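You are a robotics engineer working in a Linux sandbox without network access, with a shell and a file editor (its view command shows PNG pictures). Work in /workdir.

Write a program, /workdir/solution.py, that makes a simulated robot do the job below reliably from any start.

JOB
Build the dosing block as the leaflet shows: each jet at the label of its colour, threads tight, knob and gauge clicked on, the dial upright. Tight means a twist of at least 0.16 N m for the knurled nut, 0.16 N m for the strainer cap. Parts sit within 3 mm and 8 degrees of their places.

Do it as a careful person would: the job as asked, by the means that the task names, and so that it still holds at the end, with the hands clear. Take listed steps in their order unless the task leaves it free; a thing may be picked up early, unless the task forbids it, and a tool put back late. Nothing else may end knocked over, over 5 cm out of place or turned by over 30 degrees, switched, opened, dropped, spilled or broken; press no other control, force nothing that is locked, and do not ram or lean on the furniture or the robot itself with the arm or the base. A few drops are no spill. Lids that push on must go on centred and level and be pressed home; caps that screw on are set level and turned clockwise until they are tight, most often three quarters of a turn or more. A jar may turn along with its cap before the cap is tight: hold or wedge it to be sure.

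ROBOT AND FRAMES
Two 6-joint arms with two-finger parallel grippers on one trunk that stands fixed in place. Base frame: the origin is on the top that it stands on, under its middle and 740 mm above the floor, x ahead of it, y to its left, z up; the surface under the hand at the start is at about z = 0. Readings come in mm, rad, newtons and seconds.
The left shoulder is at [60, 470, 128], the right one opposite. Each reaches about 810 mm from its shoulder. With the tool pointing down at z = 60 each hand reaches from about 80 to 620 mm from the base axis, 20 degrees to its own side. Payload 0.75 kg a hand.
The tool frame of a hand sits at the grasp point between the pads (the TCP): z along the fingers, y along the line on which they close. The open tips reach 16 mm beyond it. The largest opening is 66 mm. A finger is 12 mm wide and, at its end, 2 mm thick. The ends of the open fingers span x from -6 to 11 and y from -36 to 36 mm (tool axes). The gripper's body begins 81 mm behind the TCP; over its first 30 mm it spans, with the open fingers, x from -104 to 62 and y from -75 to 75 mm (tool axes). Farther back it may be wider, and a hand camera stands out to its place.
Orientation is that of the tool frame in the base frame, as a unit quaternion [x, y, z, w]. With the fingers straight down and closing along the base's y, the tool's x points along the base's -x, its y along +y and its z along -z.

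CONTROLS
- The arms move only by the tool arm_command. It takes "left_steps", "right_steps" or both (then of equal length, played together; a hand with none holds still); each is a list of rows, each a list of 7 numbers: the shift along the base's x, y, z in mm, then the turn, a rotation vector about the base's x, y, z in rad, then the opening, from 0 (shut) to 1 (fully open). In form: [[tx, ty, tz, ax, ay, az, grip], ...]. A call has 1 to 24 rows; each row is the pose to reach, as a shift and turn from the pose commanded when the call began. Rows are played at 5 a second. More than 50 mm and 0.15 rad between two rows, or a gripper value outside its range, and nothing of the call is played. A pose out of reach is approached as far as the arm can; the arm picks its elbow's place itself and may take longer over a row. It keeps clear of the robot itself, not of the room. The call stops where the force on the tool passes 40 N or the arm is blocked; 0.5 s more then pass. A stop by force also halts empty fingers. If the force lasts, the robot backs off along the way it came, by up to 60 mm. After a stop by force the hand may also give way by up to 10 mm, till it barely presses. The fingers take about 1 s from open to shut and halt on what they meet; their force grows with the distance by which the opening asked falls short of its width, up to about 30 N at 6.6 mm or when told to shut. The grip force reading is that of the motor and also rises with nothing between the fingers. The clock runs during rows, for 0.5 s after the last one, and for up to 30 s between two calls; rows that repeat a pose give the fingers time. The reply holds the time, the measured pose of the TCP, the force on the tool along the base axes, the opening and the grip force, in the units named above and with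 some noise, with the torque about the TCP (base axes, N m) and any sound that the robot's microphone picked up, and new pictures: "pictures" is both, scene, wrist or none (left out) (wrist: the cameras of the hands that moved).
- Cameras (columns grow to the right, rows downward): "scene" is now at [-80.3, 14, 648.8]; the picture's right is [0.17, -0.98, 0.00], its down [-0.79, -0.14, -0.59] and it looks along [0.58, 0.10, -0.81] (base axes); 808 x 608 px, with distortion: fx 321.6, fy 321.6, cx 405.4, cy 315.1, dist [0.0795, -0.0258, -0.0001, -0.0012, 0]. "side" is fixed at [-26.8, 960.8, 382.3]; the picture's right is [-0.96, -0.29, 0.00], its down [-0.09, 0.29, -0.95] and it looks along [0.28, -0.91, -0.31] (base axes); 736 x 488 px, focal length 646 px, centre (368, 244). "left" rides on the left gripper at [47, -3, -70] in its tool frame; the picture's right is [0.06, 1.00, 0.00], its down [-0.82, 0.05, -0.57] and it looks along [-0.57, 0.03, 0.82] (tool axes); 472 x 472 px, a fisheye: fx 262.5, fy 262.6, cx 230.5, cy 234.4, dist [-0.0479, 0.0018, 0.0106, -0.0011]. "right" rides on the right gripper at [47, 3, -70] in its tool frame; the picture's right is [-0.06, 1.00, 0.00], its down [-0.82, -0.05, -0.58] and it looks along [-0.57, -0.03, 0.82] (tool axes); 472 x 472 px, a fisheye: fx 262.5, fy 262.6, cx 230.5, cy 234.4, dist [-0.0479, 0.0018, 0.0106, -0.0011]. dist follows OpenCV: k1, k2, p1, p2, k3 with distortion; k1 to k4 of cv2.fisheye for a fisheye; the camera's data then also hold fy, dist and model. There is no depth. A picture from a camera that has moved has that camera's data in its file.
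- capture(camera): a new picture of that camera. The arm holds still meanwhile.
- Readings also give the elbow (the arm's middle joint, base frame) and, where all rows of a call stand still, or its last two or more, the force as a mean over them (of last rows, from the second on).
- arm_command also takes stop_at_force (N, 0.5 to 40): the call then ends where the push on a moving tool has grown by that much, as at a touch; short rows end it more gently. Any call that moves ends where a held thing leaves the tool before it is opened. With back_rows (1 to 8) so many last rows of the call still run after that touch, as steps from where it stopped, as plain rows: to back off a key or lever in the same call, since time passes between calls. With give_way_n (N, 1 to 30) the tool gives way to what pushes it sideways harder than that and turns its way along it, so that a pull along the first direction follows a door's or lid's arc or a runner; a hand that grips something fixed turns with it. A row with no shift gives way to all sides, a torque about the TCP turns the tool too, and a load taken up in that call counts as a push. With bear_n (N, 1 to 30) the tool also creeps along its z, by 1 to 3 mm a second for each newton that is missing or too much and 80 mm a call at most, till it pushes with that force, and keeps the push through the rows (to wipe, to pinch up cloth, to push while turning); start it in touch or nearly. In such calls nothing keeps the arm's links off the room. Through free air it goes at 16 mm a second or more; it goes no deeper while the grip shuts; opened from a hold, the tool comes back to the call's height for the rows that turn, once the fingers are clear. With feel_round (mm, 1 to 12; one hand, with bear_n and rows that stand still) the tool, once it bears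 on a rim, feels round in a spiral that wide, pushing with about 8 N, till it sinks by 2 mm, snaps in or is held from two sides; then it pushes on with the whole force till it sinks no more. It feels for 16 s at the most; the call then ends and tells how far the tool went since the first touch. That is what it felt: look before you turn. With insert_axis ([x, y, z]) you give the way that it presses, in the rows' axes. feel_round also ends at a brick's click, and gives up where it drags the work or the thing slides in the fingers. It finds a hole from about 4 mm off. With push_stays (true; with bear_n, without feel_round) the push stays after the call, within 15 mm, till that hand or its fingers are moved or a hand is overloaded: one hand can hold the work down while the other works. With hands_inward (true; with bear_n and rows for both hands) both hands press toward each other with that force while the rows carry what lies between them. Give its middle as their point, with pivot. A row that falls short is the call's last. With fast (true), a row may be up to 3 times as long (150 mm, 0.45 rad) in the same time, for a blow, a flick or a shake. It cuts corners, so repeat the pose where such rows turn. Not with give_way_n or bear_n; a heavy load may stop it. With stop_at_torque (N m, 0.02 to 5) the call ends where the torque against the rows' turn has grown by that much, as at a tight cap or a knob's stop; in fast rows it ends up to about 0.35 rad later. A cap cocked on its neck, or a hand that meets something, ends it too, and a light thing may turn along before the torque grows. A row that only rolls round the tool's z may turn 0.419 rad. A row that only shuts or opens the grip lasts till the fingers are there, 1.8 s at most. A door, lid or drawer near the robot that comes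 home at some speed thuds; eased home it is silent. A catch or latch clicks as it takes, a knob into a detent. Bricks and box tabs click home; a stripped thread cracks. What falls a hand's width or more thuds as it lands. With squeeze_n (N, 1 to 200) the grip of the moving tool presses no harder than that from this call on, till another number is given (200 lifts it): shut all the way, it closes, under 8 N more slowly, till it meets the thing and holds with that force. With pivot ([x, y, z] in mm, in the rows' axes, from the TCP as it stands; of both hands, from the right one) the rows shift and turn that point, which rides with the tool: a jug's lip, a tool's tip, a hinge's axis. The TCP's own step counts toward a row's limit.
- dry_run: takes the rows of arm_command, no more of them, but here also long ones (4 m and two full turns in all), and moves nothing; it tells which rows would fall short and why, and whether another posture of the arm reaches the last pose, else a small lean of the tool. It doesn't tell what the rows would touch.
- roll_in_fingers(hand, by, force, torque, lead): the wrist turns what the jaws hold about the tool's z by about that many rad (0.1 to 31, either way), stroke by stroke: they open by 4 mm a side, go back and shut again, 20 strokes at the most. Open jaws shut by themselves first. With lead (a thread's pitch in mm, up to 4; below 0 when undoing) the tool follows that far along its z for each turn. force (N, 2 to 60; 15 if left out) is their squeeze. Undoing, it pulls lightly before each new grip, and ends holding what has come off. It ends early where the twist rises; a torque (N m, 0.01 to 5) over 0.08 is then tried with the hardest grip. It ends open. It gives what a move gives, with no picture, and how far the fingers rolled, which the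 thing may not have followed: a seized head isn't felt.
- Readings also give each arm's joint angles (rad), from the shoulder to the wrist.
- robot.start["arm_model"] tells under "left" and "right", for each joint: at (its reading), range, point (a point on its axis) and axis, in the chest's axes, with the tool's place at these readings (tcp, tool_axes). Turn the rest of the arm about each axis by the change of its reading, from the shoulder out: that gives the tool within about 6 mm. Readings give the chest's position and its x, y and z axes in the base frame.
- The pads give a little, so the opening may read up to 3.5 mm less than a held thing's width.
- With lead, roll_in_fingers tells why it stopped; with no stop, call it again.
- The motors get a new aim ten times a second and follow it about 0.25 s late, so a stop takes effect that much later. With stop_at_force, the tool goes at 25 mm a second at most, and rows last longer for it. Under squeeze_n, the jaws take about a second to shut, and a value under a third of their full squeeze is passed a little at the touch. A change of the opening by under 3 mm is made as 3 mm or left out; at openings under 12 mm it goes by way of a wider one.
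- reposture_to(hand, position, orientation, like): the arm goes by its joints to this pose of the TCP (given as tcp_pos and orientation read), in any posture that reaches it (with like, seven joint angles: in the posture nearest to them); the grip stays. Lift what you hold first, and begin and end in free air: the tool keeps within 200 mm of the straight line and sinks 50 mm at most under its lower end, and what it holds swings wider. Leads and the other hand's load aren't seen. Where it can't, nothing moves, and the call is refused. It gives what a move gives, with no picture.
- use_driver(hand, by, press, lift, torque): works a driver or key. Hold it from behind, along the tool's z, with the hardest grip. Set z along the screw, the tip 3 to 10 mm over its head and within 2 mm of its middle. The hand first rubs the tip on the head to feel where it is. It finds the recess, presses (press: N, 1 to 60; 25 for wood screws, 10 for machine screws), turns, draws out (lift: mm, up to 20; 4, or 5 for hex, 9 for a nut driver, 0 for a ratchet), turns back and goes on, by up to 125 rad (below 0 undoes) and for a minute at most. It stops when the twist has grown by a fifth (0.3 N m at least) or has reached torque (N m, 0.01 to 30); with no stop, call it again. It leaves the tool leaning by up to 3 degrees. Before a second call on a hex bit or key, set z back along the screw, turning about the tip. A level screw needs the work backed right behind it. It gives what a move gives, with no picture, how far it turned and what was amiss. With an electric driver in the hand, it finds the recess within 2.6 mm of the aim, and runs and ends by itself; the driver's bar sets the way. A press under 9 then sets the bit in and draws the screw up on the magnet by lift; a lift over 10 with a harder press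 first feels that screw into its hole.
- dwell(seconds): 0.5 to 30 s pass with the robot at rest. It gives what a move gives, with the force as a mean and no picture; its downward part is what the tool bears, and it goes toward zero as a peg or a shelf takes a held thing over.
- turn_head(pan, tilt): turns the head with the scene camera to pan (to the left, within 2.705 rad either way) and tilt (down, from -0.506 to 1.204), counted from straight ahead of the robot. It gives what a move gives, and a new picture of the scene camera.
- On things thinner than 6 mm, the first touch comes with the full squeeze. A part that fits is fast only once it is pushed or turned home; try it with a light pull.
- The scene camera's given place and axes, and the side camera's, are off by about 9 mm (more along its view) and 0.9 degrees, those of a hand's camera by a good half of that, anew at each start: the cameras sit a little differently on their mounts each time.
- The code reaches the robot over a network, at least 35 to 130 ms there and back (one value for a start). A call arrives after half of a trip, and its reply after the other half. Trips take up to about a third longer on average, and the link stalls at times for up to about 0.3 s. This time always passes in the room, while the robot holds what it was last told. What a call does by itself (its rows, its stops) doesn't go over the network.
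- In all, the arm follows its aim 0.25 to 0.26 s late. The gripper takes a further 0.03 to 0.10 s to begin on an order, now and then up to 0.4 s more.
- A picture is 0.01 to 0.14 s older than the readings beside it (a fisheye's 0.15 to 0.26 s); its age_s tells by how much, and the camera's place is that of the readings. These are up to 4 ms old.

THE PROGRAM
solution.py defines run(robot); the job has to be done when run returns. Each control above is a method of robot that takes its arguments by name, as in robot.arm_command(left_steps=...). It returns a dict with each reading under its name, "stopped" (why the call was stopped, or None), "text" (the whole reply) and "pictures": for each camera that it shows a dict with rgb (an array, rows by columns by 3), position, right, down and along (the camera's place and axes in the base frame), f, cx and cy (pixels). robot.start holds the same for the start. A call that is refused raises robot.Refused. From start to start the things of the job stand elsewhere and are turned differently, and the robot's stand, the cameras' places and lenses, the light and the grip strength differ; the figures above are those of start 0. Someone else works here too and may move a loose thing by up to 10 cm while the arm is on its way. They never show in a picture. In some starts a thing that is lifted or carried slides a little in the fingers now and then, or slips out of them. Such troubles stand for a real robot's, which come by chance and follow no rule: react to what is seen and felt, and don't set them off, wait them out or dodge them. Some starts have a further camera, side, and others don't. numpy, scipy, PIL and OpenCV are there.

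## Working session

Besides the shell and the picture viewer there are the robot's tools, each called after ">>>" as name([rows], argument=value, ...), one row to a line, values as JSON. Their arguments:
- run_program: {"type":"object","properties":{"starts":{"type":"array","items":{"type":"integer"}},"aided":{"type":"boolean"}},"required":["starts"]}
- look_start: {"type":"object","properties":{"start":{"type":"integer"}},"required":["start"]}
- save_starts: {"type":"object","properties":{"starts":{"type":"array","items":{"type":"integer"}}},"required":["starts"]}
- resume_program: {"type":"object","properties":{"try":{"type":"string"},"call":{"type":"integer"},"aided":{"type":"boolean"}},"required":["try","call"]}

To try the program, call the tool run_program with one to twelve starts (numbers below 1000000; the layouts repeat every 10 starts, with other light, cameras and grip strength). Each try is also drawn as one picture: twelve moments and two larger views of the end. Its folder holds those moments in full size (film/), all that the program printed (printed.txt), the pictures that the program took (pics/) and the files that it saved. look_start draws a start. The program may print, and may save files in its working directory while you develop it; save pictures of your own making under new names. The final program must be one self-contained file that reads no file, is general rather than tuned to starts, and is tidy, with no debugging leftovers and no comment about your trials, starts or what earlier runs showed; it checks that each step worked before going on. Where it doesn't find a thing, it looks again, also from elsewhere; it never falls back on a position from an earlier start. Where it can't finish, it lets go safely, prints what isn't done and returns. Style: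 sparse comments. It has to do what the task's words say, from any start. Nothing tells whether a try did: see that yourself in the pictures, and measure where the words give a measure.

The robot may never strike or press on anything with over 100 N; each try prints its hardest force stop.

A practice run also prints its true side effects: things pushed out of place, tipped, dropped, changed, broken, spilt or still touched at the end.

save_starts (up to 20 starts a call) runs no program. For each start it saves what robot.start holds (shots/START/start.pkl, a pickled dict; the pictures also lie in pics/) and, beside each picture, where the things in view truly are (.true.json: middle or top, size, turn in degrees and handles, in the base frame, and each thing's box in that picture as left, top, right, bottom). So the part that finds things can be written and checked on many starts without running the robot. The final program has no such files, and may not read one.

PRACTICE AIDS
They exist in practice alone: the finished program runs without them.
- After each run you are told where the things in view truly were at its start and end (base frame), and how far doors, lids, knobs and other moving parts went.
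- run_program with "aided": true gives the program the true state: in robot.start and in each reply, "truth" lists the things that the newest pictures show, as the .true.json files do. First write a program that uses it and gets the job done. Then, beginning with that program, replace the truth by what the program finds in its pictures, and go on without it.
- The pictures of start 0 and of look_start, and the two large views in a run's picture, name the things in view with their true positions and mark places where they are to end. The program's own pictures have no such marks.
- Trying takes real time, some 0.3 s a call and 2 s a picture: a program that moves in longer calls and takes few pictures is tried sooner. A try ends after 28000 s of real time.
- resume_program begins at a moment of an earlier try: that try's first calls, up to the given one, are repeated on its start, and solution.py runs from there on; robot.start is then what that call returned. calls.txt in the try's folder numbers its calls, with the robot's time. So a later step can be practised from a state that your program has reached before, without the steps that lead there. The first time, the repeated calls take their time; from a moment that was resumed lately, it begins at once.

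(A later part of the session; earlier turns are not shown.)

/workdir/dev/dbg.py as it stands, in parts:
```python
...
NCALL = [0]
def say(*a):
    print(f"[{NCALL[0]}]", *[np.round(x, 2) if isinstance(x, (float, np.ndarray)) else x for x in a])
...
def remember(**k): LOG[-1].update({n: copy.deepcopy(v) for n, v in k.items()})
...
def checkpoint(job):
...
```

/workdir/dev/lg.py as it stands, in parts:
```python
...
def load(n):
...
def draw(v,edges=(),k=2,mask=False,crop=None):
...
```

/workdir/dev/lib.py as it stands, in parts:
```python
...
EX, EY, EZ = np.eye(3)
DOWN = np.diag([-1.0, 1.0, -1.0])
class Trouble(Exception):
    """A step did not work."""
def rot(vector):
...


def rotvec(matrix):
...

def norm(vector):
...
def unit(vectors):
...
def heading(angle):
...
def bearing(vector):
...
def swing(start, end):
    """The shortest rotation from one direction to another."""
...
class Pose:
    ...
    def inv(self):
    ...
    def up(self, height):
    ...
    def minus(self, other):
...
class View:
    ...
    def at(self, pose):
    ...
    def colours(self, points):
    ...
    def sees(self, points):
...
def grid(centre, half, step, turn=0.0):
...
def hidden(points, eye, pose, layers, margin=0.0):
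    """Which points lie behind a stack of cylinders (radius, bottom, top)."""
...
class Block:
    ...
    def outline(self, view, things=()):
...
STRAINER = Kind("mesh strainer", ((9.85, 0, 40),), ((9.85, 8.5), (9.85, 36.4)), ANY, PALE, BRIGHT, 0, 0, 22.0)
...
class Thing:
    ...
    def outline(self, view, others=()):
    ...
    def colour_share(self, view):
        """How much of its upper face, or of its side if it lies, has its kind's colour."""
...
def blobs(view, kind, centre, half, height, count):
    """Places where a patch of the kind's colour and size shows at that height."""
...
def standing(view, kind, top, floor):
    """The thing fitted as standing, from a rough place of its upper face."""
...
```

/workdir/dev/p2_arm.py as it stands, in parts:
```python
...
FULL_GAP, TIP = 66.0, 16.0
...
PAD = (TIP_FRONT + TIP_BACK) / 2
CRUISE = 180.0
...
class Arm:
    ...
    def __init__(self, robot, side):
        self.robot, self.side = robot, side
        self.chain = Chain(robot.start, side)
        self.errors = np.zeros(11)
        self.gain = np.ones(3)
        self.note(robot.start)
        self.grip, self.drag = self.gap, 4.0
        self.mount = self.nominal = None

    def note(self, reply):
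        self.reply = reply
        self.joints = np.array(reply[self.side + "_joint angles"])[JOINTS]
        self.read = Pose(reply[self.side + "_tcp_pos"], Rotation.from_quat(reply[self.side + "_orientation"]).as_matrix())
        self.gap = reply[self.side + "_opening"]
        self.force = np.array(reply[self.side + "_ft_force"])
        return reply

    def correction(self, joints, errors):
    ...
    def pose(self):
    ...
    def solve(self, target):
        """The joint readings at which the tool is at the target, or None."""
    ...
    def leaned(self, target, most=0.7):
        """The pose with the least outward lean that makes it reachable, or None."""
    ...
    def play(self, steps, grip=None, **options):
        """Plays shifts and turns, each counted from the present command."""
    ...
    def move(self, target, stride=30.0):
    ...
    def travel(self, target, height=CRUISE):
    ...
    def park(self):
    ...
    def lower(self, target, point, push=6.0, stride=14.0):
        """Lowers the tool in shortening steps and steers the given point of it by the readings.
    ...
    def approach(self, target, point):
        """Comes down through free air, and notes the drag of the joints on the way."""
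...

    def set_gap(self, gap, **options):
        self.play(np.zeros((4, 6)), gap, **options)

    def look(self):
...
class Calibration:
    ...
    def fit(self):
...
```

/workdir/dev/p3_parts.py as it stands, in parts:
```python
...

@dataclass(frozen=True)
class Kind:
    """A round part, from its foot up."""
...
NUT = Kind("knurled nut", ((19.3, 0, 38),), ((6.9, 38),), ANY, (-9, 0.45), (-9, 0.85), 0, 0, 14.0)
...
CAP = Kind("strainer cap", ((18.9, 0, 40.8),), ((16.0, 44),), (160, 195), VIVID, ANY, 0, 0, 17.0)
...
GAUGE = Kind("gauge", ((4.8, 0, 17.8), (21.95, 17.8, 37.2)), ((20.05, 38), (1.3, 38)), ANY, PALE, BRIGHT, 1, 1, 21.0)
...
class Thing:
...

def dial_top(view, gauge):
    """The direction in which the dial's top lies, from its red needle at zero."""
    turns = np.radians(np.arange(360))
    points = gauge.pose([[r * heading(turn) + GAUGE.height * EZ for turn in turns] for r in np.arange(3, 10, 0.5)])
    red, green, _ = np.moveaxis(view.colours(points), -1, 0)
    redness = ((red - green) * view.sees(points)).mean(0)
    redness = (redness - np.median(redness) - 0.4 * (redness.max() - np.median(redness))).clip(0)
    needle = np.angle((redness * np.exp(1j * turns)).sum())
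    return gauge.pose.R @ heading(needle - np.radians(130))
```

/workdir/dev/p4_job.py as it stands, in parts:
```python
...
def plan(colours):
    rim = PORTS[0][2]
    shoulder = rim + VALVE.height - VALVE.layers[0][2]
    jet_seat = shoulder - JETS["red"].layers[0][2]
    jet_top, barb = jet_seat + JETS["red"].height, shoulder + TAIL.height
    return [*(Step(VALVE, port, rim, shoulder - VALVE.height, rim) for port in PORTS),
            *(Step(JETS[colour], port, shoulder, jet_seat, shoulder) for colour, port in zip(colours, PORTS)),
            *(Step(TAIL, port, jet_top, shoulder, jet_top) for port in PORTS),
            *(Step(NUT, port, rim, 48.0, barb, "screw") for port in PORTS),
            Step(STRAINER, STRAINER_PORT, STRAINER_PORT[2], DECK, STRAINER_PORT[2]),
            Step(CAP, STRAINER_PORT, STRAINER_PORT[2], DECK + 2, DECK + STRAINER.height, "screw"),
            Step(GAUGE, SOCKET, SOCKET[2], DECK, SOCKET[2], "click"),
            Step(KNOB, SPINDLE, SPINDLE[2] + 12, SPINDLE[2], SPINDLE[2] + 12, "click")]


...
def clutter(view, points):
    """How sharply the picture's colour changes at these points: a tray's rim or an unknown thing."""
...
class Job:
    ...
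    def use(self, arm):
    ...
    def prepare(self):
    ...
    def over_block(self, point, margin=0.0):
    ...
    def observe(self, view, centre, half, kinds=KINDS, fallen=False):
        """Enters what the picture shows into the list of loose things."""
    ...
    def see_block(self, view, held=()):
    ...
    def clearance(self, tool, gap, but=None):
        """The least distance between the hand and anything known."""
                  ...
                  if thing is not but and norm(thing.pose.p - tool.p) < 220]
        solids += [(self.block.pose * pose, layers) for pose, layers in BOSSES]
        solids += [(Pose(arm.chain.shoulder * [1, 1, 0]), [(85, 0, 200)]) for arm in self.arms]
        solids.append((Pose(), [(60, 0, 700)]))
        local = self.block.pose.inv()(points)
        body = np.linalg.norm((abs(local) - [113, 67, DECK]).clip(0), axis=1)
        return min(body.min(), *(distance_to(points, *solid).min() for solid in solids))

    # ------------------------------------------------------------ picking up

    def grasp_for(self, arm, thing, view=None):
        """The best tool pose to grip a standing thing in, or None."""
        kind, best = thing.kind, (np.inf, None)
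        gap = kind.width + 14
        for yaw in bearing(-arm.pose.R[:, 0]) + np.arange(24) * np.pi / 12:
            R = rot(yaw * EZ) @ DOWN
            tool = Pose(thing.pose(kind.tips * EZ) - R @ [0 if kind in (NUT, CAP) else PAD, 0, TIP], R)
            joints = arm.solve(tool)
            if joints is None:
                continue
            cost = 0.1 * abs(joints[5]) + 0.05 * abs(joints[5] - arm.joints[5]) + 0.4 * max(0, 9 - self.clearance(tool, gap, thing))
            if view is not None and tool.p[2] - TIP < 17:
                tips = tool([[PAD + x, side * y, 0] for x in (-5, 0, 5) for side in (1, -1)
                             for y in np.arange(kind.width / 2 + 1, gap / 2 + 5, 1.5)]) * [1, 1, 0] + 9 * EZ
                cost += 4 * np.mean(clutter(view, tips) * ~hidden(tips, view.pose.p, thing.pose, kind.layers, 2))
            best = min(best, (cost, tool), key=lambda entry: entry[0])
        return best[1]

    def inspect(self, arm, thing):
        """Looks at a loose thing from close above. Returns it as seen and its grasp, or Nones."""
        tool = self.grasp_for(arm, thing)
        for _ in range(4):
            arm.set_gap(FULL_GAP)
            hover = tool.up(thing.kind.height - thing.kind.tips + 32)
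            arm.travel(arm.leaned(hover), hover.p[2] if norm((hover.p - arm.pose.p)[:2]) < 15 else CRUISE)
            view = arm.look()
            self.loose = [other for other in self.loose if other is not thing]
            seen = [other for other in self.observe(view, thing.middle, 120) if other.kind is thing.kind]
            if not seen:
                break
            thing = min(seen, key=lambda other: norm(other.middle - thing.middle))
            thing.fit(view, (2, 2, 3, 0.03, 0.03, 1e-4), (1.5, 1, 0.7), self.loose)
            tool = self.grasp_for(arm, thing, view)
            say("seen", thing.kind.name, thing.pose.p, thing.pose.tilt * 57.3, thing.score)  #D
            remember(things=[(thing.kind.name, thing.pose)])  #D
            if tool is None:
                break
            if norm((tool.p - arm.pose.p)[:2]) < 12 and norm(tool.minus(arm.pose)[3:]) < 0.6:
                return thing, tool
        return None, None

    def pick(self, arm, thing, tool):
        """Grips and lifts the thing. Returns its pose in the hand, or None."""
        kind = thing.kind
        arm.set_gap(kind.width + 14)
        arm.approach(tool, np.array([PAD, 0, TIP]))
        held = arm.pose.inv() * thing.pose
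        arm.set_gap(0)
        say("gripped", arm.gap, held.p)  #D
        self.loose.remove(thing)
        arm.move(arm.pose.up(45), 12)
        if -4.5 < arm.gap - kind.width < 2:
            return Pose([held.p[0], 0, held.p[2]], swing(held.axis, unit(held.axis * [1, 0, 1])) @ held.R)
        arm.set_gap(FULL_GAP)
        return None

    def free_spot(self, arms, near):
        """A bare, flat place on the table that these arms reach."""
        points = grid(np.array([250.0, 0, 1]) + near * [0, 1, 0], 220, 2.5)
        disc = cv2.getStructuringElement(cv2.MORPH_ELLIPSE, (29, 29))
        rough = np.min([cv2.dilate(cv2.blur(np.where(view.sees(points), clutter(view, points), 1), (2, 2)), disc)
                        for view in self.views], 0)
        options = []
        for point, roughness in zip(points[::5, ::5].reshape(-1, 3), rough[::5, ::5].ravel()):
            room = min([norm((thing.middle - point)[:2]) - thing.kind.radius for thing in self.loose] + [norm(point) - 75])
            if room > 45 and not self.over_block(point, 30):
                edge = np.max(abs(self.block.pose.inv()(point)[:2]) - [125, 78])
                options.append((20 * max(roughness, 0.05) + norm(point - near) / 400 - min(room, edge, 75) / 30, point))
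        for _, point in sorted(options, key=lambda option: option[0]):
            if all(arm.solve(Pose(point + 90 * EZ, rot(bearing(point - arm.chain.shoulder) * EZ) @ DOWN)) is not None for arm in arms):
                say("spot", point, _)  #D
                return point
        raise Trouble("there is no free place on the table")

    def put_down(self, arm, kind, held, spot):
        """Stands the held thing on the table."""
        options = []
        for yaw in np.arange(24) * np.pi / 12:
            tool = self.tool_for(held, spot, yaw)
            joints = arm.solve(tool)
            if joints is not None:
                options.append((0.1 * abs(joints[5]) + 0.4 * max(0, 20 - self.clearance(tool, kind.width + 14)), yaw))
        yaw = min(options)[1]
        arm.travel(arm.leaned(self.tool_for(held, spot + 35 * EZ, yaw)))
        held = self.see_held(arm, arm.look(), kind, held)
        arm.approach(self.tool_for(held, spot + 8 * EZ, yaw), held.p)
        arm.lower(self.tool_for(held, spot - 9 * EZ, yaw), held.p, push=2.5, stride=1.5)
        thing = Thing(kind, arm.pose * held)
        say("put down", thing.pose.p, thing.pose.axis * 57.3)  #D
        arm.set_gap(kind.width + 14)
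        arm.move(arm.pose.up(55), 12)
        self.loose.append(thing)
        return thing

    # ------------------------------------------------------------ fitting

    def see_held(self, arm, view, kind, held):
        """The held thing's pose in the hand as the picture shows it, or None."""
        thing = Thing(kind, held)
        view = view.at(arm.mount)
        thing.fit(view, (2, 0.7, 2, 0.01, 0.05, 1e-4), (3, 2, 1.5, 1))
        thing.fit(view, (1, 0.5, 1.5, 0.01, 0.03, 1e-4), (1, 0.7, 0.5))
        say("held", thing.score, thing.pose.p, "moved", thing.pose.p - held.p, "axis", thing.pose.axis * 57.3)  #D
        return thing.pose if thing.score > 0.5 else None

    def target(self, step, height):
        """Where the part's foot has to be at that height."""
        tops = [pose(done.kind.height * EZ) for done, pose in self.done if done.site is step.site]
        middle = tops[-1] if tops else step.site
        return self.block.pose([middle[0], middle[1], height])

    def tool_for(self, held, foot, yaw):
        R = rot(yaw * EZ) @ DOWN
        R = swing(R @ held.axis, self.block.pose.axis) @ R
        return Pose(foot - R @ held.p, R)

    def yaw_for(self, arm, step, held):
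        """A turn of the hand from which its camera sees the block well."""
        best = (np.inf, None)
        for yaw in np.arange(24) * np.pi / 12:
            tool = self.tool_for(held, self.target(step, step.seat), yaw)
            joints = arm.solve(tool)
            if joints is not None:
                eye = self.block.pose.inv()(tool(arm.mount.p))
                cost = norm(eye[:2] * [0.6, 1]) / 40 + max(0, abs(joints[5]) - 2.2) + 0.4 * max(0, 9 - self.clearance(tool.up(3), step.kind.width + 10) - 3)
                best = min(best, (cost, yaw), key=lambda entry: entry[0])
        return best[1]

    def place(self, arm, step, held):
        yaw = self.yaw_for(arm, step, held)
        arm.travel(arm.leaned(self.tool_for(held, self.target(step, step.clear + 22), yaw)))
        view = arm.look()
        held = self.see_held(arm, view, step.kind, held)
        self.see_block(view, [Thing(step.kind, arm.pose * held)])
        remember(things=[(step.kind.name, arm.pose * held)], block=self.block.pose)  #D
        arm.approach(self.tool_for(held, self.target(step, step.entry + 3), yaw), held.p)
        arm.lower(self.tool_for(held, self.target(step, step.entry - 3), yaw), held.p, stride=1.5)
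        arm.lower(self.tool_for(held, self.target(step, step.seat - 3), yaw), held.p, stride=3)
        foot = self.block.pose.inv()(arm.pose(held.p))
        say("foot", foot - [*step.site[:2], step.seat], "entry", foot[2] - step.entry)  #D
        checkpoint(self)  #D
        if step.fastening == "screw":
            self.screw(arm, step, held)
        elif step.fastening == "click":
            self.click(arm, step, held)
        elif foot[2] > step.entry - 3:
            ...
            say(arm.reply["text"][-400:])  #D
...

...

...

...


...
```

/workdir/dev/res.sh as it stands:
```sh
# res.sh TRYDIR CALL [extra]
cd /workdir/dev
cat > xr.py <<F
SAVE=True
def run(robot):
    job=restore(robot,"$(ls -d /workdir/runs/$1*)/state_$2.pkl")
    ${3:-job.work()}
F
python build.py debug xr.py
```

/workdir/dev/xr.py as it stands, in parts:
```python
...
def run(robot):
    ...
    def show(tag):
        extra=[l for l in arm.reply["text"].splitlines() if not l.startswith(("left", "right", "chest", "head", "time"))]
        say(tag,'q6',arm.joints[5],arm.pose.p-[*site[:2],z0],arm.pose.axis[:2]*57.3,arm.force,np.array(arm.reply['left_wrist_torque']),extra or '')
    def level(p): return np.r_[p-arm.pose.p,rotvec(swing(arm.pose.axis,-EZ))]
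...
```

```bash
cd /workdir/dev; cp p4_job.py old_p4.txt; python - <<'E'
s=open('p2_arm.py').read()
s=s.replace("""        self.grip, self.drag = self.gap, 4.0
""","""        self.grip, self.drag, self.slant = self.gap, 4.0, np.zeros(3)
""")
s=s.replace("""        self.force = np.array(reply[self.side + "_ft_force"])
""","""        self.force = np.array(reply[self.side + "_ft_force"])
        self.twist = -float(self.read.axis @ reply[self.side + "_wrist_torque"])
""")
s=s.replace("""    def set_gap(self, gap, **options):""",'''    def relax(self):
        """Takes the push off what the tool bears on."""
        for _ in range(20):
            if self.force[2] < self.drag + 2:
                break
            self.play([[0, 0, np.clip((self.force[2] - self.drag) / 5, 0.8, 3), 0, 0, 0]])

    def roll(self, angle, step=np.zeros(6), rate=0.12, **options):
        """Turns the tool clockwise about its commanded axis, which slants from the read one."""
        axis = unit(self.read.axis + self.slant)
        shares = np.linspace(0, 1, int(abs(angle) / rate) + 2)[1:]
        return self.play([np.r_[step[:3] * t, rotvec(rot(step[3:] * t) @ rot(axis * angle * t))] for t in shares], **options)

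    def unwind(self, joint, place):
        """Rolls the free tool till its last joint reads so, keeps it in that place, and learns the slant."""
        for _ in range(8):
            angle = float(np.clip(self.joints[5] - joint, -1.4, 1.4))
            step = np.r_[0.7 * (place.p - self.pose.p), 0.6 * rotvec(swing(self.pose.axis, place.axis))]
            say("  unwind", angle, step * [1, 1, 1, 57.3, 57.3, 57.3], self.slant * 57.3)  #D
            if abs(angle) < 0.2 and norm(step[:3]) < 0.7 and norm(step[3:]) < 0.007:
                break
            before = self.read.axis
            if self.roll(angle * (abs(angle) > 0.2), step)["stopped"]:
                raise Trouble(f"the {self.side} hand was stopped in turning")
            if abs(angle) > 0.8:
                drift = self.read.axis - rot(step[3:]) @ before
                self.slant = self.slant + 0.5 * np.linalg.lstsq(rot(before * angle) - np.eye(3), drift, rcond=1e-3)[0]

    def set_gap(self, gap, **options):''')
open('p2_arm.py','w').write(s)

s=open('p4_job.py').read()
a=s.index("    # ------------------------------------------------------------ picking up")
s=s[:a]+'''    # ------------------------------------------------------------ picking up

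    def grasp_for(self, arm, thing, view=None, step=None):
        """The best tool pose to grip a standing thing in, or None."""
        kind, best = thing.kind, (np.inf, None)
        gap = kind.width + 14
        for yaw in bearing(-arm.pose.R[:, 0]) + SPINS:
            R = rot(yaw * EZ) @ DOWN
            tool = Pose(thing.pose(kind.tips * EZ) - R @ [0 if kind in (NUT, CAP) else PAD, 0, TIP], R)
            joints = arm.solve(tool)
            if joints is None:
                continue
            cost = 0.1 * abs(joints[5]) + 0.05 * abs(joints[5] - arm.joints[5]) + 0.4 * max(0, 9 - self.clearance(tool, gap, thing))
            if view is not None and tool.p[2] - TIP < 17:
                tips = tool([[PAD + x, side * y, 0] for x in (-5, 0, 5) for side in (1, -1)
                             for y in np.arange(kind.width / 2 + 1, gap / 2 + 5, 1.5)]) * [1, 1, 0] + 9 * EZ
                cost += 4 * np.mean(clutter(view, tips) * ~hidden(tips, view.pose.p, thing.pose, kind.layers, 2))
            if view is not None and step is not None and kind is GAUGE:
                cost += 0.5 * min(20, self.spin_for(arm, step, tool.inv() * thing.pose)[0])
            best = min(best, (cost, tool), key=lambda entry: entry[0])
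        return best[1]

    def inspect(self, arm, thing, step=None):
        """Looks at a loose thing from close above. Returns it as seen, and its grasp."""
        tool = self.grasp_for(arm, thing)
        for _ in range(4):
            arm.set_gap(FULL_GAP)
            hover = tool.up(thing.kind.height - thing.kind.tips + 32)
            arm.travel(arm.leaned(hover), hover.p[2] if norm((hover.p - arm.pose.p)[:2]) < 15 else CRUISE)
            view = arm.look()
            self.loose = [other for other in self.loose if other is not thing]
            seen = [other for other in self.observe(view, thing.middle, 120) if other.kind is thing.kind]
            if not seen:
                break
            thing = min(seen, key=lambda other: norm(other.middle - thing.middle))
            thing.fit(view, (2, 2, 3, 0.03, 0.03, 1e-4), (1.5, 1, 0.7), self.loose)
            if thing.kind is GAUGE:
                read_dial(view, thing)
            tool = self.grasp_for(arm, thing, view, step)
            say("seen", thing.kind.name, thing.pose.p, thing.pose.tilt * 57.3, thing.score, bearing(thing.pose.R[:, 0]) * 57.3)  #D
            remember(things=[(thing.kind.name, thing.pose)])  #D
            if tool is None:
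                break
            if norm((tool.p - arm.pose.p)[:2]) < 12 and norm(tool.minus(arm.pose)[3:]) < 0.6:
                return thing, tool
        raise Trouble(f"the {thing.kind.name} is not where it was seen")

    def pick(self, arm, thing, tool):
        """Grips and lifts the thing."""
        kind = thing.kind
        arm.set_gap(kind.width + 14)
        arm.approach(tool, np.array([PAD, 0, TIP]))
        held = arm.pose.inv() * thing.pose
        arm.set_gap(0)
        say("gripped", arm.gap, held.p)  #D
        if not -4.5 < arm.gap - kind.width < 2:
            raise Trouble(f"the fingers missed the {kind.name}")
        self.loose.remove(thing)
        arm.load = Thing(kind, Pose([held.p[0], 0, held.p[2]], swing(held.axis, unit(held.axis * [1, 0, 1])) @ held.R))
        arm.move(arm.pose.up(45), 12)

    def see_load(self, arm, view):
        """Refines the held thing's pose in the hand."""
        before, view = arm.load.pose, view.at(arm.mount)
        stiff = 0.03 * (arm.load.kind.height / 40) ** 2
        trials = []
        for tilt in (stiff, 0.15):
            trial = Thing(arm.load.kind, before)
            trial.fit(view, (2, 0.7, 3, 0.01, tilt, 1e-4), (4, 3, 2, 1.5))
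            trial.fit(view, (1, 0.5, 1.5, 0.005, tilt / 2, 1e-4), (1, 0.7, 0.5))
            trials.append(trial)
        arm.load = trials[trials[1].score > trials[0].score + 0.1]
        if arm.load.kind is GAUGE:
            read_dial(view, arm.load)
        say("held", [round(t.score, 2) for t in trials], arm.load.pose.p, "moved", arm.load.pose.minus(before) * [1, 1, 1, 57.3, 57.3, 57.3], "axis", arm.load.pose.axis * 57.3)  #D
        remember(things=[(arm.load.kind.name, arm.pose * arm.load.pose)])  #D

    def release(self, arm):
        thing = Thing(arm.load.kind, arm.pose * arm.load.pose)
        arm.relax()
        arm.set_gap(thing.kind.width + 13)
        arm.load = None
        arm.move(arm.pose.up(50), 12)
        return thing

    def free_spot(self, arms, near):
        """A bare, flat place on the table that these arms reach."""
        points = grid(np.array([250.0, 0, 1]) + near * [0, 1, 0], 220, 2.5)
        disc = cv2.getStructuringElement(cv2.MORPH_ELLIPSE, (29, 29))
        rough = np.min([cv2.dilate(cv2.blur(np.where(view.sees(points), clutter(view, points), 1), (2, 2)), disc)
                        for view in self.views], 0)
        options = []
        for point, roughness in zip(points[::5, ::5].reshape(-1, 3), rough[::5, ::5].ravel()):
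            room = min([norm((thing.middle - point)[:2]) - thing.kind.radius for thing in self.loose] + [norm(point) - 75])
            if room > 45 and not self.over_block(point, 30):
                edge = np.max(abs(self.block.pose.inv()(point)[:2]) - [125, 78])
                options.append((20 * max(roughness, 0.05) + norm(point - near) / 400 - min(room, edge, 75) / 30, point))
        for _, point in sorted(options, key=lambda option: option[0]):
            if all(arm.solve(Pose(point + 90 * EZ, rot(bearing(point - arm.chain.shoulder) * EZ) @ DOWN)) is not None for arm in arms):
                say("spot", point, _)  #D
                return point
        raise Trouble("there is no free place on the table")

    def put_down(self, arm, spot):
        """Stands the held thing on the table."""
        options = []
        for spin in SPINS:
            goal = Pose(spot, rot(spin * EZ))
            tool = goal * arm.load.pose.inv()
            joints = arm.solve(tool)
            if joints is not None:
                options.append((0.1 * abs(joints[5]) + 0.4 * max(0, 20 - self.clearance(tool, arm.load.kind.width + 14)), goal))
        goal = min(options, key=lambda option: option[0])[1]
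        arm.travel(arm.leaned(goal.up(35) * arm.load.pose.inv()))
        self.see_load(arm, arm.look())
        held = arm.load.pose
        arm.approach(goal.up(8) * held.inv(), held.p)
        arm.lower(goal.up(-9) * held.inv(), held.p, push=2.5, stride=1.5)
        self.loose.append(self.release(arm))
        say("put down", self.loose[-1].pose.p, self.loose[-1].pose.axis * 57.3)  #D

    def fetch(self, arm, step):
        """Gets the step's part into this arm's hand."""
        thing = max((thing for thing in self.loose if thing.kind is step.kind), key=lambda thing: thing.score)
        if self.grasp_for(arm, thing) is None:
            other = self.use(self.arms[arm is self.arms[0]])
            self.pick(other, *self.inspect(other, thing))
            self.put_down(other, self.free_spot(self.arms, np.array([200.0, 0, 0])))
            thing = self.loose[-1]
        self.pick(arm, *self.inspect(self.use(arm), thing, step))

    # ------------------------------------------------------------ fitting

    def tool_for(self, step, held, height, spin):
        """The tool's pose with the part's foot at that height over its place."""
        tops = [pose(done.kind.height * EZ) for done, pose in self.done if done.site is step.site]
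        middle = tops[-1] if tops else step.site
        return self.block.pose * Pose([middle[0], middle[1], height], rot(spin * EZ)) * held.inv()

    def spin_for(self, arm, step, held):
        """The cost and the angle of the part's turn with which the camera sees the block best."""
        best = (np.inf, 0.0)
        for spin in [0.0] if step.kind is GAUGE else SPINS:
            tool = self.tool_for(step, held, step.seat, spin)
            joints = arm.solve(tool)
            if joints is not None:
                eye = self.block.pose.inv()(tool(arm.mount.p))
                cost = norm(eye[:2] * [0.6, 1]) / 40 + max(0, abs(joints[5]) - 2.2)
                cost += 0.4 * max(0, 6 - self.clearance(tool.up(3), step.kind.width + 10))
                best = min(best, (cost + (step.fastening == "screw") * max(0, -joints[5]), spin))
        return best

    def foot(self, arm):
        """The height of the held part's foot on the block."""
        return self.block.pose.inv()(arm.pose(arm.load.pose.p))[2]

    def insert(self, arm, step):
        _, spin = self.spin_for(arm, step, arm.load.pose)
        hover = arm.leaned(self.tool_for(step, arm.load.pose, step.clear + 22, spin))
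        arm.travel(hover)
        if step.fastening == "screw":
            joint = arm.joints[5]
            arm.unwind(joint - np.copysign(2.7, joint), hover)
            arm.unwind(joint, hover)
        view = arm.look()
        self.see_load(arm, view)
        held = arm.load.pose
        self.see_block(view, [Thing(step.kind, arm.pose * held)])
        remember(block=self.block.pose)  #D
        arm.approach(self.tool_for(step, held, step.entry + 3, spin), held.p)
        if not arm.lower(self.tool_for(step, held, step.entry - 3, spin), held.p, stride=1.5):
            arm.lower(self.tool_for(step, held, step.seat - 3, spin), held.p, stride=3)
        say("foot", self.block.pose.inv()(arm.pose(held.p)) - [*step.site[:2], 0], "entry", step.entry, "seat", step.seat)  #D
        checkpoint(self)  #D
        self.finish(arm, step)

    def finish(self, arm, step):
        if step.fastening == "screw":
            self.screw(arm, step)
        elif step.fastening == "click":
            self.click(arm, step)
        elif self.foot(arm) > step.entry - 3:
            arm.play(np.zeros((4, 6)), bear_n=8, feel_round=3)
            say(arm.reply["text"][-400:], self.foot(arm))  #D
        self.release(arm)
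        arm.set_gap(FULL_GAP)
        view = arm.look()
        self.see_block(view)
        thing = Thing(step.kind, self.block.pose * Pose([*step.site[:2], step.seat]))
        thing.fit(view, (1.5, 1.5, 3, 0.03, 0.03, 1e-4), (3, 2, 1.5, 1, 0.7), self.fitted)
        if step.kind is GAUGE:
            read_dial(view, thing)
        local = self.block.pose.inv() * thing.pose
        say("PLACED", step.kind.name, thing.score, local.p - [*step.site[:2], step.seat], rotvec(local.R) * 57.3)  #D
        remember(things=[(step.kind.name, thing.pose)], block=self.block.pose)  #D
        self.done.append((step, local))

    def stroke(self, arm, push):
        """Turns the held part on by one stroke of the wrist. Tells whether it became tight."""
        free = 0.04
        while arm.joints[5] > -WRIST_END + 0.2:
            angle = min(0.9, arm.joints[5] + WRIST_END)
            feed = -LEAD * angle / (2 * np.pi) + np.clip(0.15 * (arm.force[2] - push), -0.6, 0.6)
            stopped = arm.roll(angle, np.r_[feed * EZ, 0, 0, 0], 0.1, stop_at_torque=0.13)["stopped"]
            say("turn", arm.joints[5], arm.twist, arm.force, self.foot(arm), arm.pose.axis[:2] * 57.3)  #D
            while (stopped or arm.twist > free + 0.1) and arm.joints[5] > -WRIST_END - 0.2:
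                if arm.twist > free + TIGHT:
                    return True
                stopped = arm.roll(0.05) and False
                say("   nudge", arm.joints[5], arm.twist, arm.force, self.foot(arm))  #D
        return False

    def screw(self, arm, step):
        for count in range(9):
            if self.stroke(arm, 5.0 if count == 0 else 1.5):
                arm.roll(-0.08)
                return
            place = arm.pose
            arm.set_gap(step.kind.width + 13)
            arm.unwind(WRIST_END, Pose(place.p, swing(EZ, self.block.pose.axis) @ DOWN))
            arm.load.pose = arm.pose.inv() * place * arm.load.pose
            arm.set_gap(0)
        raise Trouble(f"the {step.kind.name} does not get tight")

    def click(self, arm, step):
        for _ in range(24):
            arm.play([[0, 0, -1.5, 0, 0, 0]])
            say(arm.force, self.foot(arm), [l for l in arm.reply["text"].splitlines() if not l.startswith(("left", "right", "chest", "head", "time"))])  #D
            if arm.force[2] > 30:
                break

    def work(self):
        if not self.steps:
            self.prepare()
        for step in self.steps[len(self.done):]:
            checkpoint(self)  #D
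            arm = self.arms[0]
            self.fetch(arm, step)
            self.insert(arm, step)
        arm.park()


def run(robot):
    Job(robot).work()
'''
s=s.replace('''@dataclass
class Step:''','''SPINS = np.arange(24) * np.pi / 12
WRIST_END, LEAD, TIGHT = 2.6, 1.7, 0.24


@dataclass
class Step:''')
s=s.replace("Step(NUT, port, rim, 48.0,","Step(NUT, port, rim, 52.0,")
open('p4_job.py','w').write(s)

s=open('p3_parts.py').read()
s=s.replace('''def dial_top(view, gauge):
    """The direction in which the dial's top lies, from its red needle at zero."""''','''def read_dial(view, gauge):
    """Turns the gauge's frame so that y points to the dial's top, by its red needle at zero."""''')
s=s.replace("    return gauge.pose.R @ heading(needle - np.radians(130))","    gauge.pose = gauge.pose * Pose(R=rot((needle - np.radians(130 + 90)) * EZ))")
open('p3_parts.py','w').write(s)
s=open('p2_arm.py').read()
s=s.replace("        self.mount = self.nominal = None\n","        self.mount = self.nominal = self.load = None\n")
open('p2_arm.py','w').write(s)
E
sed -i 's/^def say(\*a):$/def say(*a):\n    if isinstance(a[0], str) and a[0].startswith("  ") and not globals().get("LOUD"): return/' dbg.py
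bash res.sh 013 375 "globals()['LOUD']=1
    for a in job.arms: a.slant=np.zeros(3); a.load=None; a.twist=0
    job.work()"; ls /workdir/runs/013*/ | grep state
```

```text
1220 lines
state_162.pkl
state_191.pkl
state_195.pkl
state_230.pkl
state_234.pkl
state_260.pkl
state_264.pkl
state_302.pkl
state_306.pkl
state_336.pkl
state_340.pkl
state_371.pkl
state_375.pkl
```

>>> resume_program(try="013_start0", call=375, aided=true)

```text
start 0: the program ran to its end; ended at 1252 s after 442 calls; force stops 0; side effects: none; picture: runs/017_start0/film.png
truly, at the start (base frame, mm): dosing block middle [315.0, 106.0, 30.0], turned -166.0 degrees; check valve middle [405.0, 417.0, 17.0], turned -90.0 degrees; green jet middle [330.0, 293.0, 13.0], turned -90.0 degrees; hose tail middle [223.0, 487.0, 22.0], turned 121.0 degrees; check valve middle [405.0, 355.0, 17.0], turned -90.0 degrees; blue jet middle [292.0, 442.0, 13.0], turned 66.0 degrees; hose tail middle [161.0, 328.0, 22.0], turned 124.0 degrees; check valve middle [405.0, 293.0, 17.0], turned -90.0 degrees; red jet middle [318.0, 372.0, 13.0], turned 178.0 degrees; hose tail middle [170.0, 262.0, 22.0], turned 39.0 degrees; mesh strainer middle [330.0, -115.0, 24.0], turned -90.0 degrees; knurled nut middle [405.0, -107.0, 23.0], turned -90.0 degrees; knurled nut middle [405.0, -175.0, 23.0], turned -90.0 degrees; knurled nut middle [405.0, -243.0, 23.0], turned -90.0 degrees; strainer cap middle [337.0, -205.0, 26.0], turned -4.0 degrees; flow knob middle [227.0, -142.0, 15.0], turned 34.0 degrees
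truly, at the end (base frame, mm): dosing block middle [315.0, 106.0, 30.0], turned -166.0 degrees; check valve middle [397.0, 88.0, 59.0], turned -92.0 degrees; hose tail middle [323.0, 70.0, 94.0], turned 47.0 degrees; check valve middle [251.0, 53.0, 59.0], turned 166.0 degrees; hose tail middle [397.0, 88.0, 94.0], turned 154.0 degrees; check valve middle [323.0, 71.0, 59.0], turned -133.0 degrees; hose tail middle [252.0, 53.0, 94.0], turned -16.0 degrees; mesh strainer middle [148.0, -82.0, 20.0], turned -75.0 degrees; knurled nut middle [397.0, 89.0, 71.0], turned 23.0 degrees; knurled nut middle [251.0, 53.0, 71.0], turned -68.0 degrees; knurled nut middle [324.0, 71.0, 71.0], turned -21.0 degrees; strainer cap middle [337.0, -205.0, 26.0], turned -4.0 degrees; flow knob middle [227.0, -142.0, 15.0], turned 34.0 degrees; pressure gauge middle [136.0, -183.0, 19.0], turned -173.0 degrees; gauge holder middle [255.0, -220.0, 12.0], turned -90.0 degrees; orange parts tray middle [330.0, -175.0, 6.0], turned -90.0 degrees
]
[767]   unwind 0.01 [-0.55  0.15 -0.66  0.34  0.07 -0.  ] [ 0.43 -1.52  0.08]
[768]   unwind 0.01 [ 0.13 -0.93 -0.6  -0.05  0.1  -0.  ] [ 0.43 -1.52  0.08]
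[771] STOPPED stopped in row 7 (left hand): the torque grew by the amount asked; the commanded pose is now the measured one
[771] turn 2.05 -0.25 [-2.5  6.3 -2.7] 53.91 [0.09 0.04]
[772]    nudge 2.05 0.15 [-1.3  3.8 -1.1] 53.91
[773]    nudge 2.01 0.24 [-3.2  3.9 -1. ] 53.91
[774]    nudge 1.96 0.3 [-3.4  4.5 -2.7] 53.91
[779] block 0.84 0.81 [-0.61 -0.16  1.97] [-0.25  0.02 -0.09]
[779] block 0.84 0.82 [ 0.   -0.07  0.25] [-0.11  0.01  0.01]
[779] PLACED knurled nut 0.76 [-0.17 -0.1   0.45] [-0.58  0.32 -0.  ]
[779] checkpoint 12
[785] seen mesh strainer [ 324.   -113.1     5.09] 0.8 0.77 -0.0
[789]   lower [ 2.38  1.2   0.56  0.4  -0.36 -0.36] [-2.9 -3.4  1.7] 4.5
[790] gripped 18.5 [ 0.43 -1.64 37.41]
[791] spot [142.5 -82.5   1. ] -1.25
[795] held [0.78, 0.52] [-0.12 -0.23 37.62] moved [-0.55 -0.23  0.21  0.13  0.92 -0.  ] axis [  0.34   0.13 -57.3 ]
[797]   lower [ 0.4   0.1  -4.23 -0.31 -0.29 -0.32] [0.  1.2 4.8] 4.8
[798]   lower [ 0.44  1.18 -0.18  0.25 -0.28 -0.07] [-0.7 -2.7  2.1] 4.8
[798]   lower [  0.44   1.18 -17.18   0.25  -0.28  -0.07] [-0.7 -2.7  2.1] 4.8
[799]   lower [ -0.32   0.08 -16.4    0.03  -0.18  -0.09] [1.2 1.3 3. ] 4.8
[800]   lower [ -0.31   0.19 -14.9    0.19  -0.2   -0.09] [-0.5 -0.9  3. ] 4.8
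[801]   lower [ -0.73  -0.54 -13.04  -0.29  -0.01   0.04] [1.5 2.6 3.8] 4.8
[802]   lower [ -0.36  -0.42 -11.73  -0.29  -0.01   0.02] [0.8 0.8 3.5] 4.8
[803]   lower [ 0.06  0.69 -9.44 -0.12  0.13  0.01] [ 0.6 -1.9  2.6] 4.8
[804]   lower [ 0.45  1.21 -7.92  0.19 -0.09  0.  ] [ 0.  -2.2  3.3] 4.8
[805]   lower [ 0.44  1.21 -7.82  0.19 -0.09  0.  ] [-1.4 -4.   6.2] 4.8
[810] put down [142.18 -83.36  -0.24] [-0.08  0.2  57.3 ]
Traceback (most recent call last):
  File "solution.py", line 1286, in run
    try: _run(Spy(robot))
         ~~~~^^^^^^^^^^^^
  File "solution.py", line 1228, in run
    job.work()
    ~~~~~~~~^^
  File "solution.py", line 1214, in work
    self.fetch(arm, step)
    ~~~~~~~~~~^^^^^^^^^^^
  File "solution.py", line 1106, in fetch
    self.pick(arm, *self.inspect(self.use(arm), thing, step))
                    ~~~~~~~~~~~~^^^^^^^^^^^^^^^^^^^^^^^^^^^^
  File "solution.py", line 1022, in inspect
    raise Trouble(f"the {thing.kind.name} is not where it was seen")
<run_path>.Trouble: the mesh strainer is not where it was seen
calls 817 real 641 cpu 11 sim 1252.4
```

```bash
cd /workdir/dev; grep -v "lower" ../runs/017*/printed.txt | cut -c1-130 | sed -n 1,95p; python - <<'E'
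from lg import *
L=load(17); r=[r for r in L if 'cam' in r][-1]; v=view(r)
c=np.array([142,-83,20.])
print(v.level, blobs(v,STRAINER,c,120,42,6))
t=standing(v,STRAINER,c,2); print(t.score,t.pose.p,t.colour_share(v)); print(v.colours(t.pose(40*EZ)))
cv2.imwrite('/tmp/a.png',draw(v,[t.outline(v)],2,True)[...,::-1])
E
```

```text
[375] checkpoint 9
[381] seen knurled nut [ 398.99 -104.2     4.5 ] 0.42 0.85 -0.0
[387] gripped 37.3 [-1.93 -0.8  27.66]
[388] spot [142.5 -70.    1. ] -1.27
[392] held [0.78, 0.78] [-2.55 -0.25 31.55] moved [-0.62 -0.25  3.88  0.2   2.26 -0.  ] axis [ -2.21   0.2  -57.26]
[405] put down [142.62 -69.42   0.69] [-0.18 -0.34 57.3 ]
[412] seen knurled nut [139.02 -68.28   1.22] 0.5 0.85 0.0
[418] gripped 37.3 [ 0.46  0.31 29.25]
[422]   unwind 1.4 [ 0.45 -1.08  0.37 -0.22  0.17 -0.  ] [0. 0. 0.]
[423]   unwind 1.29 [ 1.67  1.24 -6.43  0.41 -1.37  0.02] [ 0.83 -0.49  0.06]
[424]   unwind 0.0 [-0.92  0.24 -1.82 -0.1  -0.68  0.01] [ 0.74 -0.68  0.08]
[425]   unwind 0.01 [-0.67  0.42  2.55 -0.45 -0.47  0.  ] [ 0.74 -0.68  0.08]
[426]   unwind 0.01 [-0.22 -0.15  5.25 -0.52 -0.54  0.  ] [ 0.74 -0.68  0.08]
[427]   unwind 0.01 [-0.12  0.21  1.82 -0.04 -0.12  0.  ] [ 0.74 -0.68  0.08]
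[428]   unwind 0.01 [ 0.    0.36  1.35  0.03 -0.06  0.  ] [ 0.74 -0.68  0.08]
[429]   unwind 0.01 [ 0.56 -0.31  1.02 -0.17 -0.19  0.  ] [ 0.74 -0.68  0.08]
[430]   unwind -1.4 [ 0.63 -0.19 -0.61  0.03 -0.06  0.  ] [ 0.74 -0.68  0.08]
[431]   unwind -1.29 [ 0.51 -0.92 -8.69 -0.67  0.76 -0.01] [ 0.76 -1.34  0.12]
[432]   unwind -0.01 [ 0.3   1.14 -2.64 -0.08  0.13 -0.  ] [ 0.73 -1.17  0.11]
[433]   unwind -0.01 [-0.34  0.3  -1.04 -0.1   0.06 -0.  ] [ 0.73 -1.17  0.11]
[434]   unwind -0.01 [ 0.03  0.26  1.82 -0.14 -0.08  0.  ] [ 0.73 -1.17  0.11]
[435]   unwind -0.01 [ 0.44  0.    3.4  -0.21 -0.13  0.  ] [ 0.73 -1.17  0.11]
[436]   unwind -0.01 [ 0.42 -0.33  0.93 -0.23 -0.19  0.  ] [ 0.73 -1.17  0.11]
[437]   unwind -0.01 [-0.41 -0.17  0.55 -0.13 -0.08  0.  ] [ 0.73 -1.17  0.11]
[439] held [0.83, 0.82] [ 1.04  0.1  33.99] moved [ 0.58  0.1   4.74 -0.    2.12 -0.  ] axis [ -2.41  -0.   -57.25]
[439] block 0.89 0.67 [-0.18  0.48  0.24] [ 0.3   0.01 -0.04]
[439] block 0.91 0.66 [-0.03  0.07 -0.04] [0.13 0.06 0.04]
[455] foot [-0.15 -0.08 57.29] entry 60.0 seat 52.0
[455] checkpoint 9
[456] turn -0.49 0.09 [-0.7  2.2 11. ] 56.29 [ 2.67 -1.67]
[457] turn -1.4 0.04 [-1.6  2.4 11.1] 55.78 [ 3.39 -1.77]
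[458] turn -2.28 0.08 [ 1.5 -1.3 11.4] 54.79 [ 3.86 -1.82]
[459] turn -2.6 0.12 [ 1.1 -1.4  9.3] 54.39 [ 3.91 -1.73]
[460]   unwind -1.4 [-0.09  0.87  0.66  1.08  2.49 -0.01] [ 0.73 -1.17  0.11]
[461]   unwind -1.4 [ 1.7   0.67  1.06  0.66  0.59 -0.  ] [ 0.77 -0.9   0.09]
[462]   unwind -1.4 [-0.12  0.09  0.71  0.23  0.22 -0.  ] [ 0.8  -0.91  0.09]
[463]   unwind -1.04 [-0.44  0.18  0.09  0.27  0.27 -0.  ] [ 0.64 -0.92  0.09]
[464]   unwind 0.0 [ 0.73 -0.77 -0.02  0.01 -0.12  0.  ] [ 0.81 -0.8   0.09]
[465]   unwind 0.0 [-0.1   0.17 -0.42  0.01 -0.12  0.  ] [ 0.81 -0.8   0.09]
[467] turn 1.71 0.04 [ 1.8 -1.1  4.3] 54.48 [-0.17 -0.28]
[468] turn 0.81 0.08 [-1.7  1.7  1.1] 54.28 [-0.1  -0.23]
[469] turn -0.08 0.04 [-4.5  3.8 -0.1] 54.0 [-0.04 -0.29]
[470] turn -0.98 0.08 [-2.3  2.4  4.5] 53.81 [-0.04 -0.1 ]
[471] turn -1.88 0.06 [ 2.9 -3.5  7.1] 53.54 [0.11 0.13]
[472] turn -2.6 0.01 [ 2.3 -2.3  4.6] 53.44 [0.01 0.07]
[473]   unwind -1.4 [ 0.   -0.    0.07 -0.05  0.02  0.  ] [ 0.81 -0.8   0.09]
[474]   unwind -1.4 [-0.2  -0.23  0.28 -0.08  0.1  -0.  ] [ 0.8  -0.88  0.09]
[475]   unwind -1.4 [ 0.02  0.33  1.36 -0.    0.03 -0.  ] [ 0.79 -0.86  0.09]
[476]   unwind -1.02 [ 0.15 -0.02  1.4  -0.08  0.02  0.  ] [ 0.83 -0.9   0.09]
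[477]   unwind 0.01 [-0.15 -0.66  0.32 -0.26  0.02  0.  ] [ 0.99 -0.99  0.1 ]
[478]   unwind 0.01 [ 0.14 -0.28  0.33 -0.1  -0.03  0.  ] [ 0.99 -0.99  0.1 ]
[480] turn 1.72 0.05 [-5.2  6.1  0.7] 53.39 [-0.01 -0.08]
[481] turn 0.82 0.07 [-4.5  4.8  0.7] 53.11 [-0.09  0.01]
[482] turn -0.08 0.02 [-8.1  8.5  0. ] 52.95 [-0.13  0.28]
[483] turn -0.98 0.06 [-1.5  1.9 -0.1] 52.54 [0.01 0.21]
[484] turn -1.88 0.05 [-4.6  4.5 -0.3] 52.33 [0.08 0.23]
[485] turn -2.6 0.05 [ 2.2 -2.7  1.7] 52.32 [-0.16  0.46]
[486]   unwind -1.4 [-0.55 -0.15  0.22 -0.33  0.08  0.  ] [ 0.99 -0.99  0.1 ]
[487]   unwind -1.4 [ 0.76 -0.36  2.72 -0.29 -0.09  0.  ] [ 1.12 -0.99  0.11]
[488]   unwind -1.4 [ 0.6  -0.96  2.13 -0.4  -0.04  0.  ] [ 1.26 -1.11  0.12]
[489]   unwind -1.0 [-0.14  0.1  -0.27 -0.43  0.36 -0.  ] [ 1.25 -1.4   0.13]
[490]   unwind -0.0 [ 0.38  1.44 -1.06 -0.12  0.17 -0.  ] [ 1.19 -1.4   0.12]
[491]   unwind -0.0 [-0.12  1.42 -0.48 -0.02  0.17 -0.  ] [ 1.19 -1.4   0.12]
[492]   unwind -0.01 [ 0.29 -0.13  1.15 -0.15  0.01  0.  ] [ 1.19 -1.4   0.12]
[493]   unwind -0.01 [-0.04 -0.48  1.15 -0.15  0.    0.  ] [ 1.19 -1.4   0.12]
[496] turn 1.7 0.01 [-2.7  3.9 -4.5] 52.24 [-0.41 -0.14]
[497] turn 0.79 0.05 [ 3.8 -5.7 -1. ] 52.15 [-0.35 -0.12]
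[498] turn -0.11 0.0 [ 2.  -2.4 -0.4] 51.96 [-0.28 -0.19]
[499] turn -1.0 0.02 [ 2.3 -2.5 -0.4] 51.66 [-0.23 -0.1 ]
[500] turn -1.89 0.07 [ 0.3 -1.5  0.4] 51.57 [-0.24 -0.06]
[501] turn -2.58 0.27 [ 0.5 -2.6  0.8] 51.39 [-0.34  0.03]
[502]    nudge -2.63 0.27 [ 2.1 -2.4 -0.6] 51.39
[503]    nudge -2.68 0.33 [ 0.7 -3.2  0.2] 51.38
[509] block 0.75 0.78 [0.43 0.28 1.45] [-0.17 -0.12  0.14]
[509] block 0.75 0.78 [ 0.   -0.01  0.05] [-0.04 -0.    0.  ]
[509] PLACED knurled nut 0.74 [0.34 0.36 0.84] [ 0.24 -0.5   0.  ]
[509] checkpoint 10
[516] seen knurled nut [ 401.01 -240.22    4.26] 0.33 0.73 -0.0
[522] gripped 37.3 [-0.37  0.39 29.47]
[523] spot [142.5 -70.    1. ] -1.27
[527] held [0.86, 0.85] [-1.05 -0.27 28.02] moved [-0.68 -0.27 -1.45  0.38 -0.22 -0.  ] axis [  0.27   0.38 -57.3 ]
[541] put down [142.68 -67.83   0.7 ] [-0.13 -0.27 57.3 ]
[548] seen knurled nut [139.03 -66.35   1.47] 0.5 0.9 0.0
[555] gripped 37.3 [-0.68  0.88 27.54]
[559]   unwind 1.4 [-0.12  0.4   0.35 -0.06  0.22 -0.  ] [ 1.19 -1.4   0.12]
[560]   unwind 1.31 [ 1.59 -0.43 -0.76 -0.19 -0.15  0.  ] [ 1.22 -1.59  0.14]
[561]   unwind 0.0 [ 1.04 -0.66 -1.52 -0.17  0.03 -0.  ] [ 1.13 -1.58  0.13]
[562]   unwind 0.0 [ 0.77 -0.29 -1.57 -0.14  0.09 -0.  ] [ 1.13 -1.58  0.13]
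[563]   unwind 0.0 [ 0.42  0.02 -1.96 -0.06  0.14 -0.  ] [ 1.13 -1.58  0.13]
[564]   unwind -0.0 [-0.86  0.37 -1.91  0.2   0.28 -0.  ] [ 1.13 -1.58  0.13]
[565]   unwind -0.0 [-0.43  0.71 -0.85  0.22  0.13 -0.  ] [ 1.13 -1.58  0.13]
[566]   unwind -0.0 [-0.53  0.07  1.16  0.14  0.08 -0.  ] [ 1.13 -1.58  0.13]
[567]   unwind -1.4 [ 0.3  -0.47  1.25  0.02 -0.1   0.  ] [ 1.13 -1.58  0.13]
[568]   unwind -1.32 [-0.07  0.87  1.21  0.61 -0.26  0.  ] [ 0.91 -1.23  0.11]
[569]   unwind -0.0 [-0.01 -1.02  1.59  0.14 -0.29  0.  ] [ 1.05 -1.17  0.11]
170.96682739257812 [array([146.3, -36.7,  42. ]), array([218.3, -45.7,  42. ]), array([ 138.8, -183.7,   42. ]), array([  93.8, -155.2,   42. ]), array([ 164.3, -135.7,   42. ]), array([ 102.8, -131.2,   42. ])]
0.8160919540229885 [138.54 -81.71   2.62] 1.0
[242.41 254.71 269.02]
```

View /tmp/a.png

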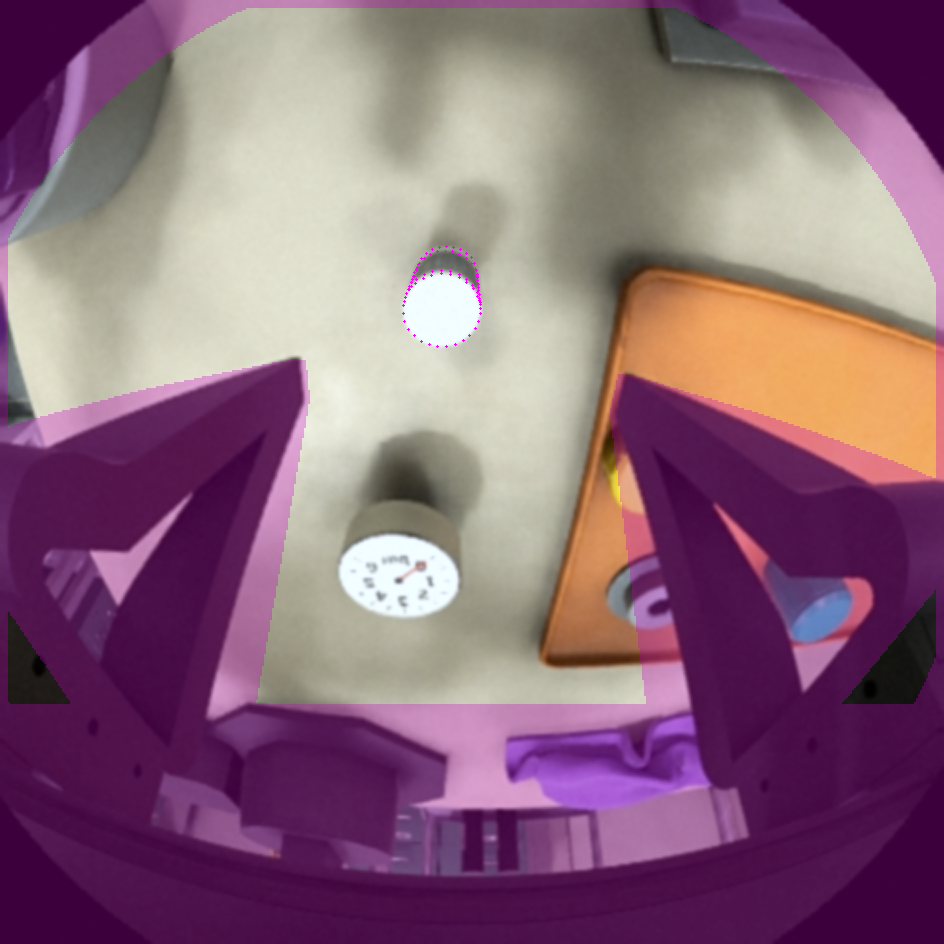

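```bash
cd /workdir/dev; python - <<'E'
from lg import *
L=load(17)
import collections
print(collections.Counter(l[:90] for r in L for l in r['text'].splitlines() if not l.startswith(("left_", "right_", "chest", "head", "time","left joints","right joints"))))
print([round(-r['left_wrist_torque'][2]*-1,2) for r in L if r['n'] in (422,423,430,431,460,461,462,463,559,560,567,568)])
ims=[]
for s in range(20):
    im=cv2.imread(f'/workdir/shots/{s}/pics/000_scene.png')[170:560,110:700]; im=cv2.resize(im,(300,198)); cv2.putText(im,str(s),(3,16),0,.6,(0,0,255),2); ims.append(im)
cv2.imwrite('/tmp/a.png',np.vstack([np.hstack(ims[i:i+5]) for i in range(0,20,5)]))
E
```

```text
Counter({'stopped in row 8 (left hand): the torque grew by the amount asked; the commanded pose is n': 1, 'stopped in row 7 (left hand): the torque grew by the amount asked; the commanded pose is n': 1})
[0.0, 0.01, -0.03, 0.01, 0.03, -0.07, -0.02, -0.02, -0.02, -0.03, 0.01, -0.03]
```

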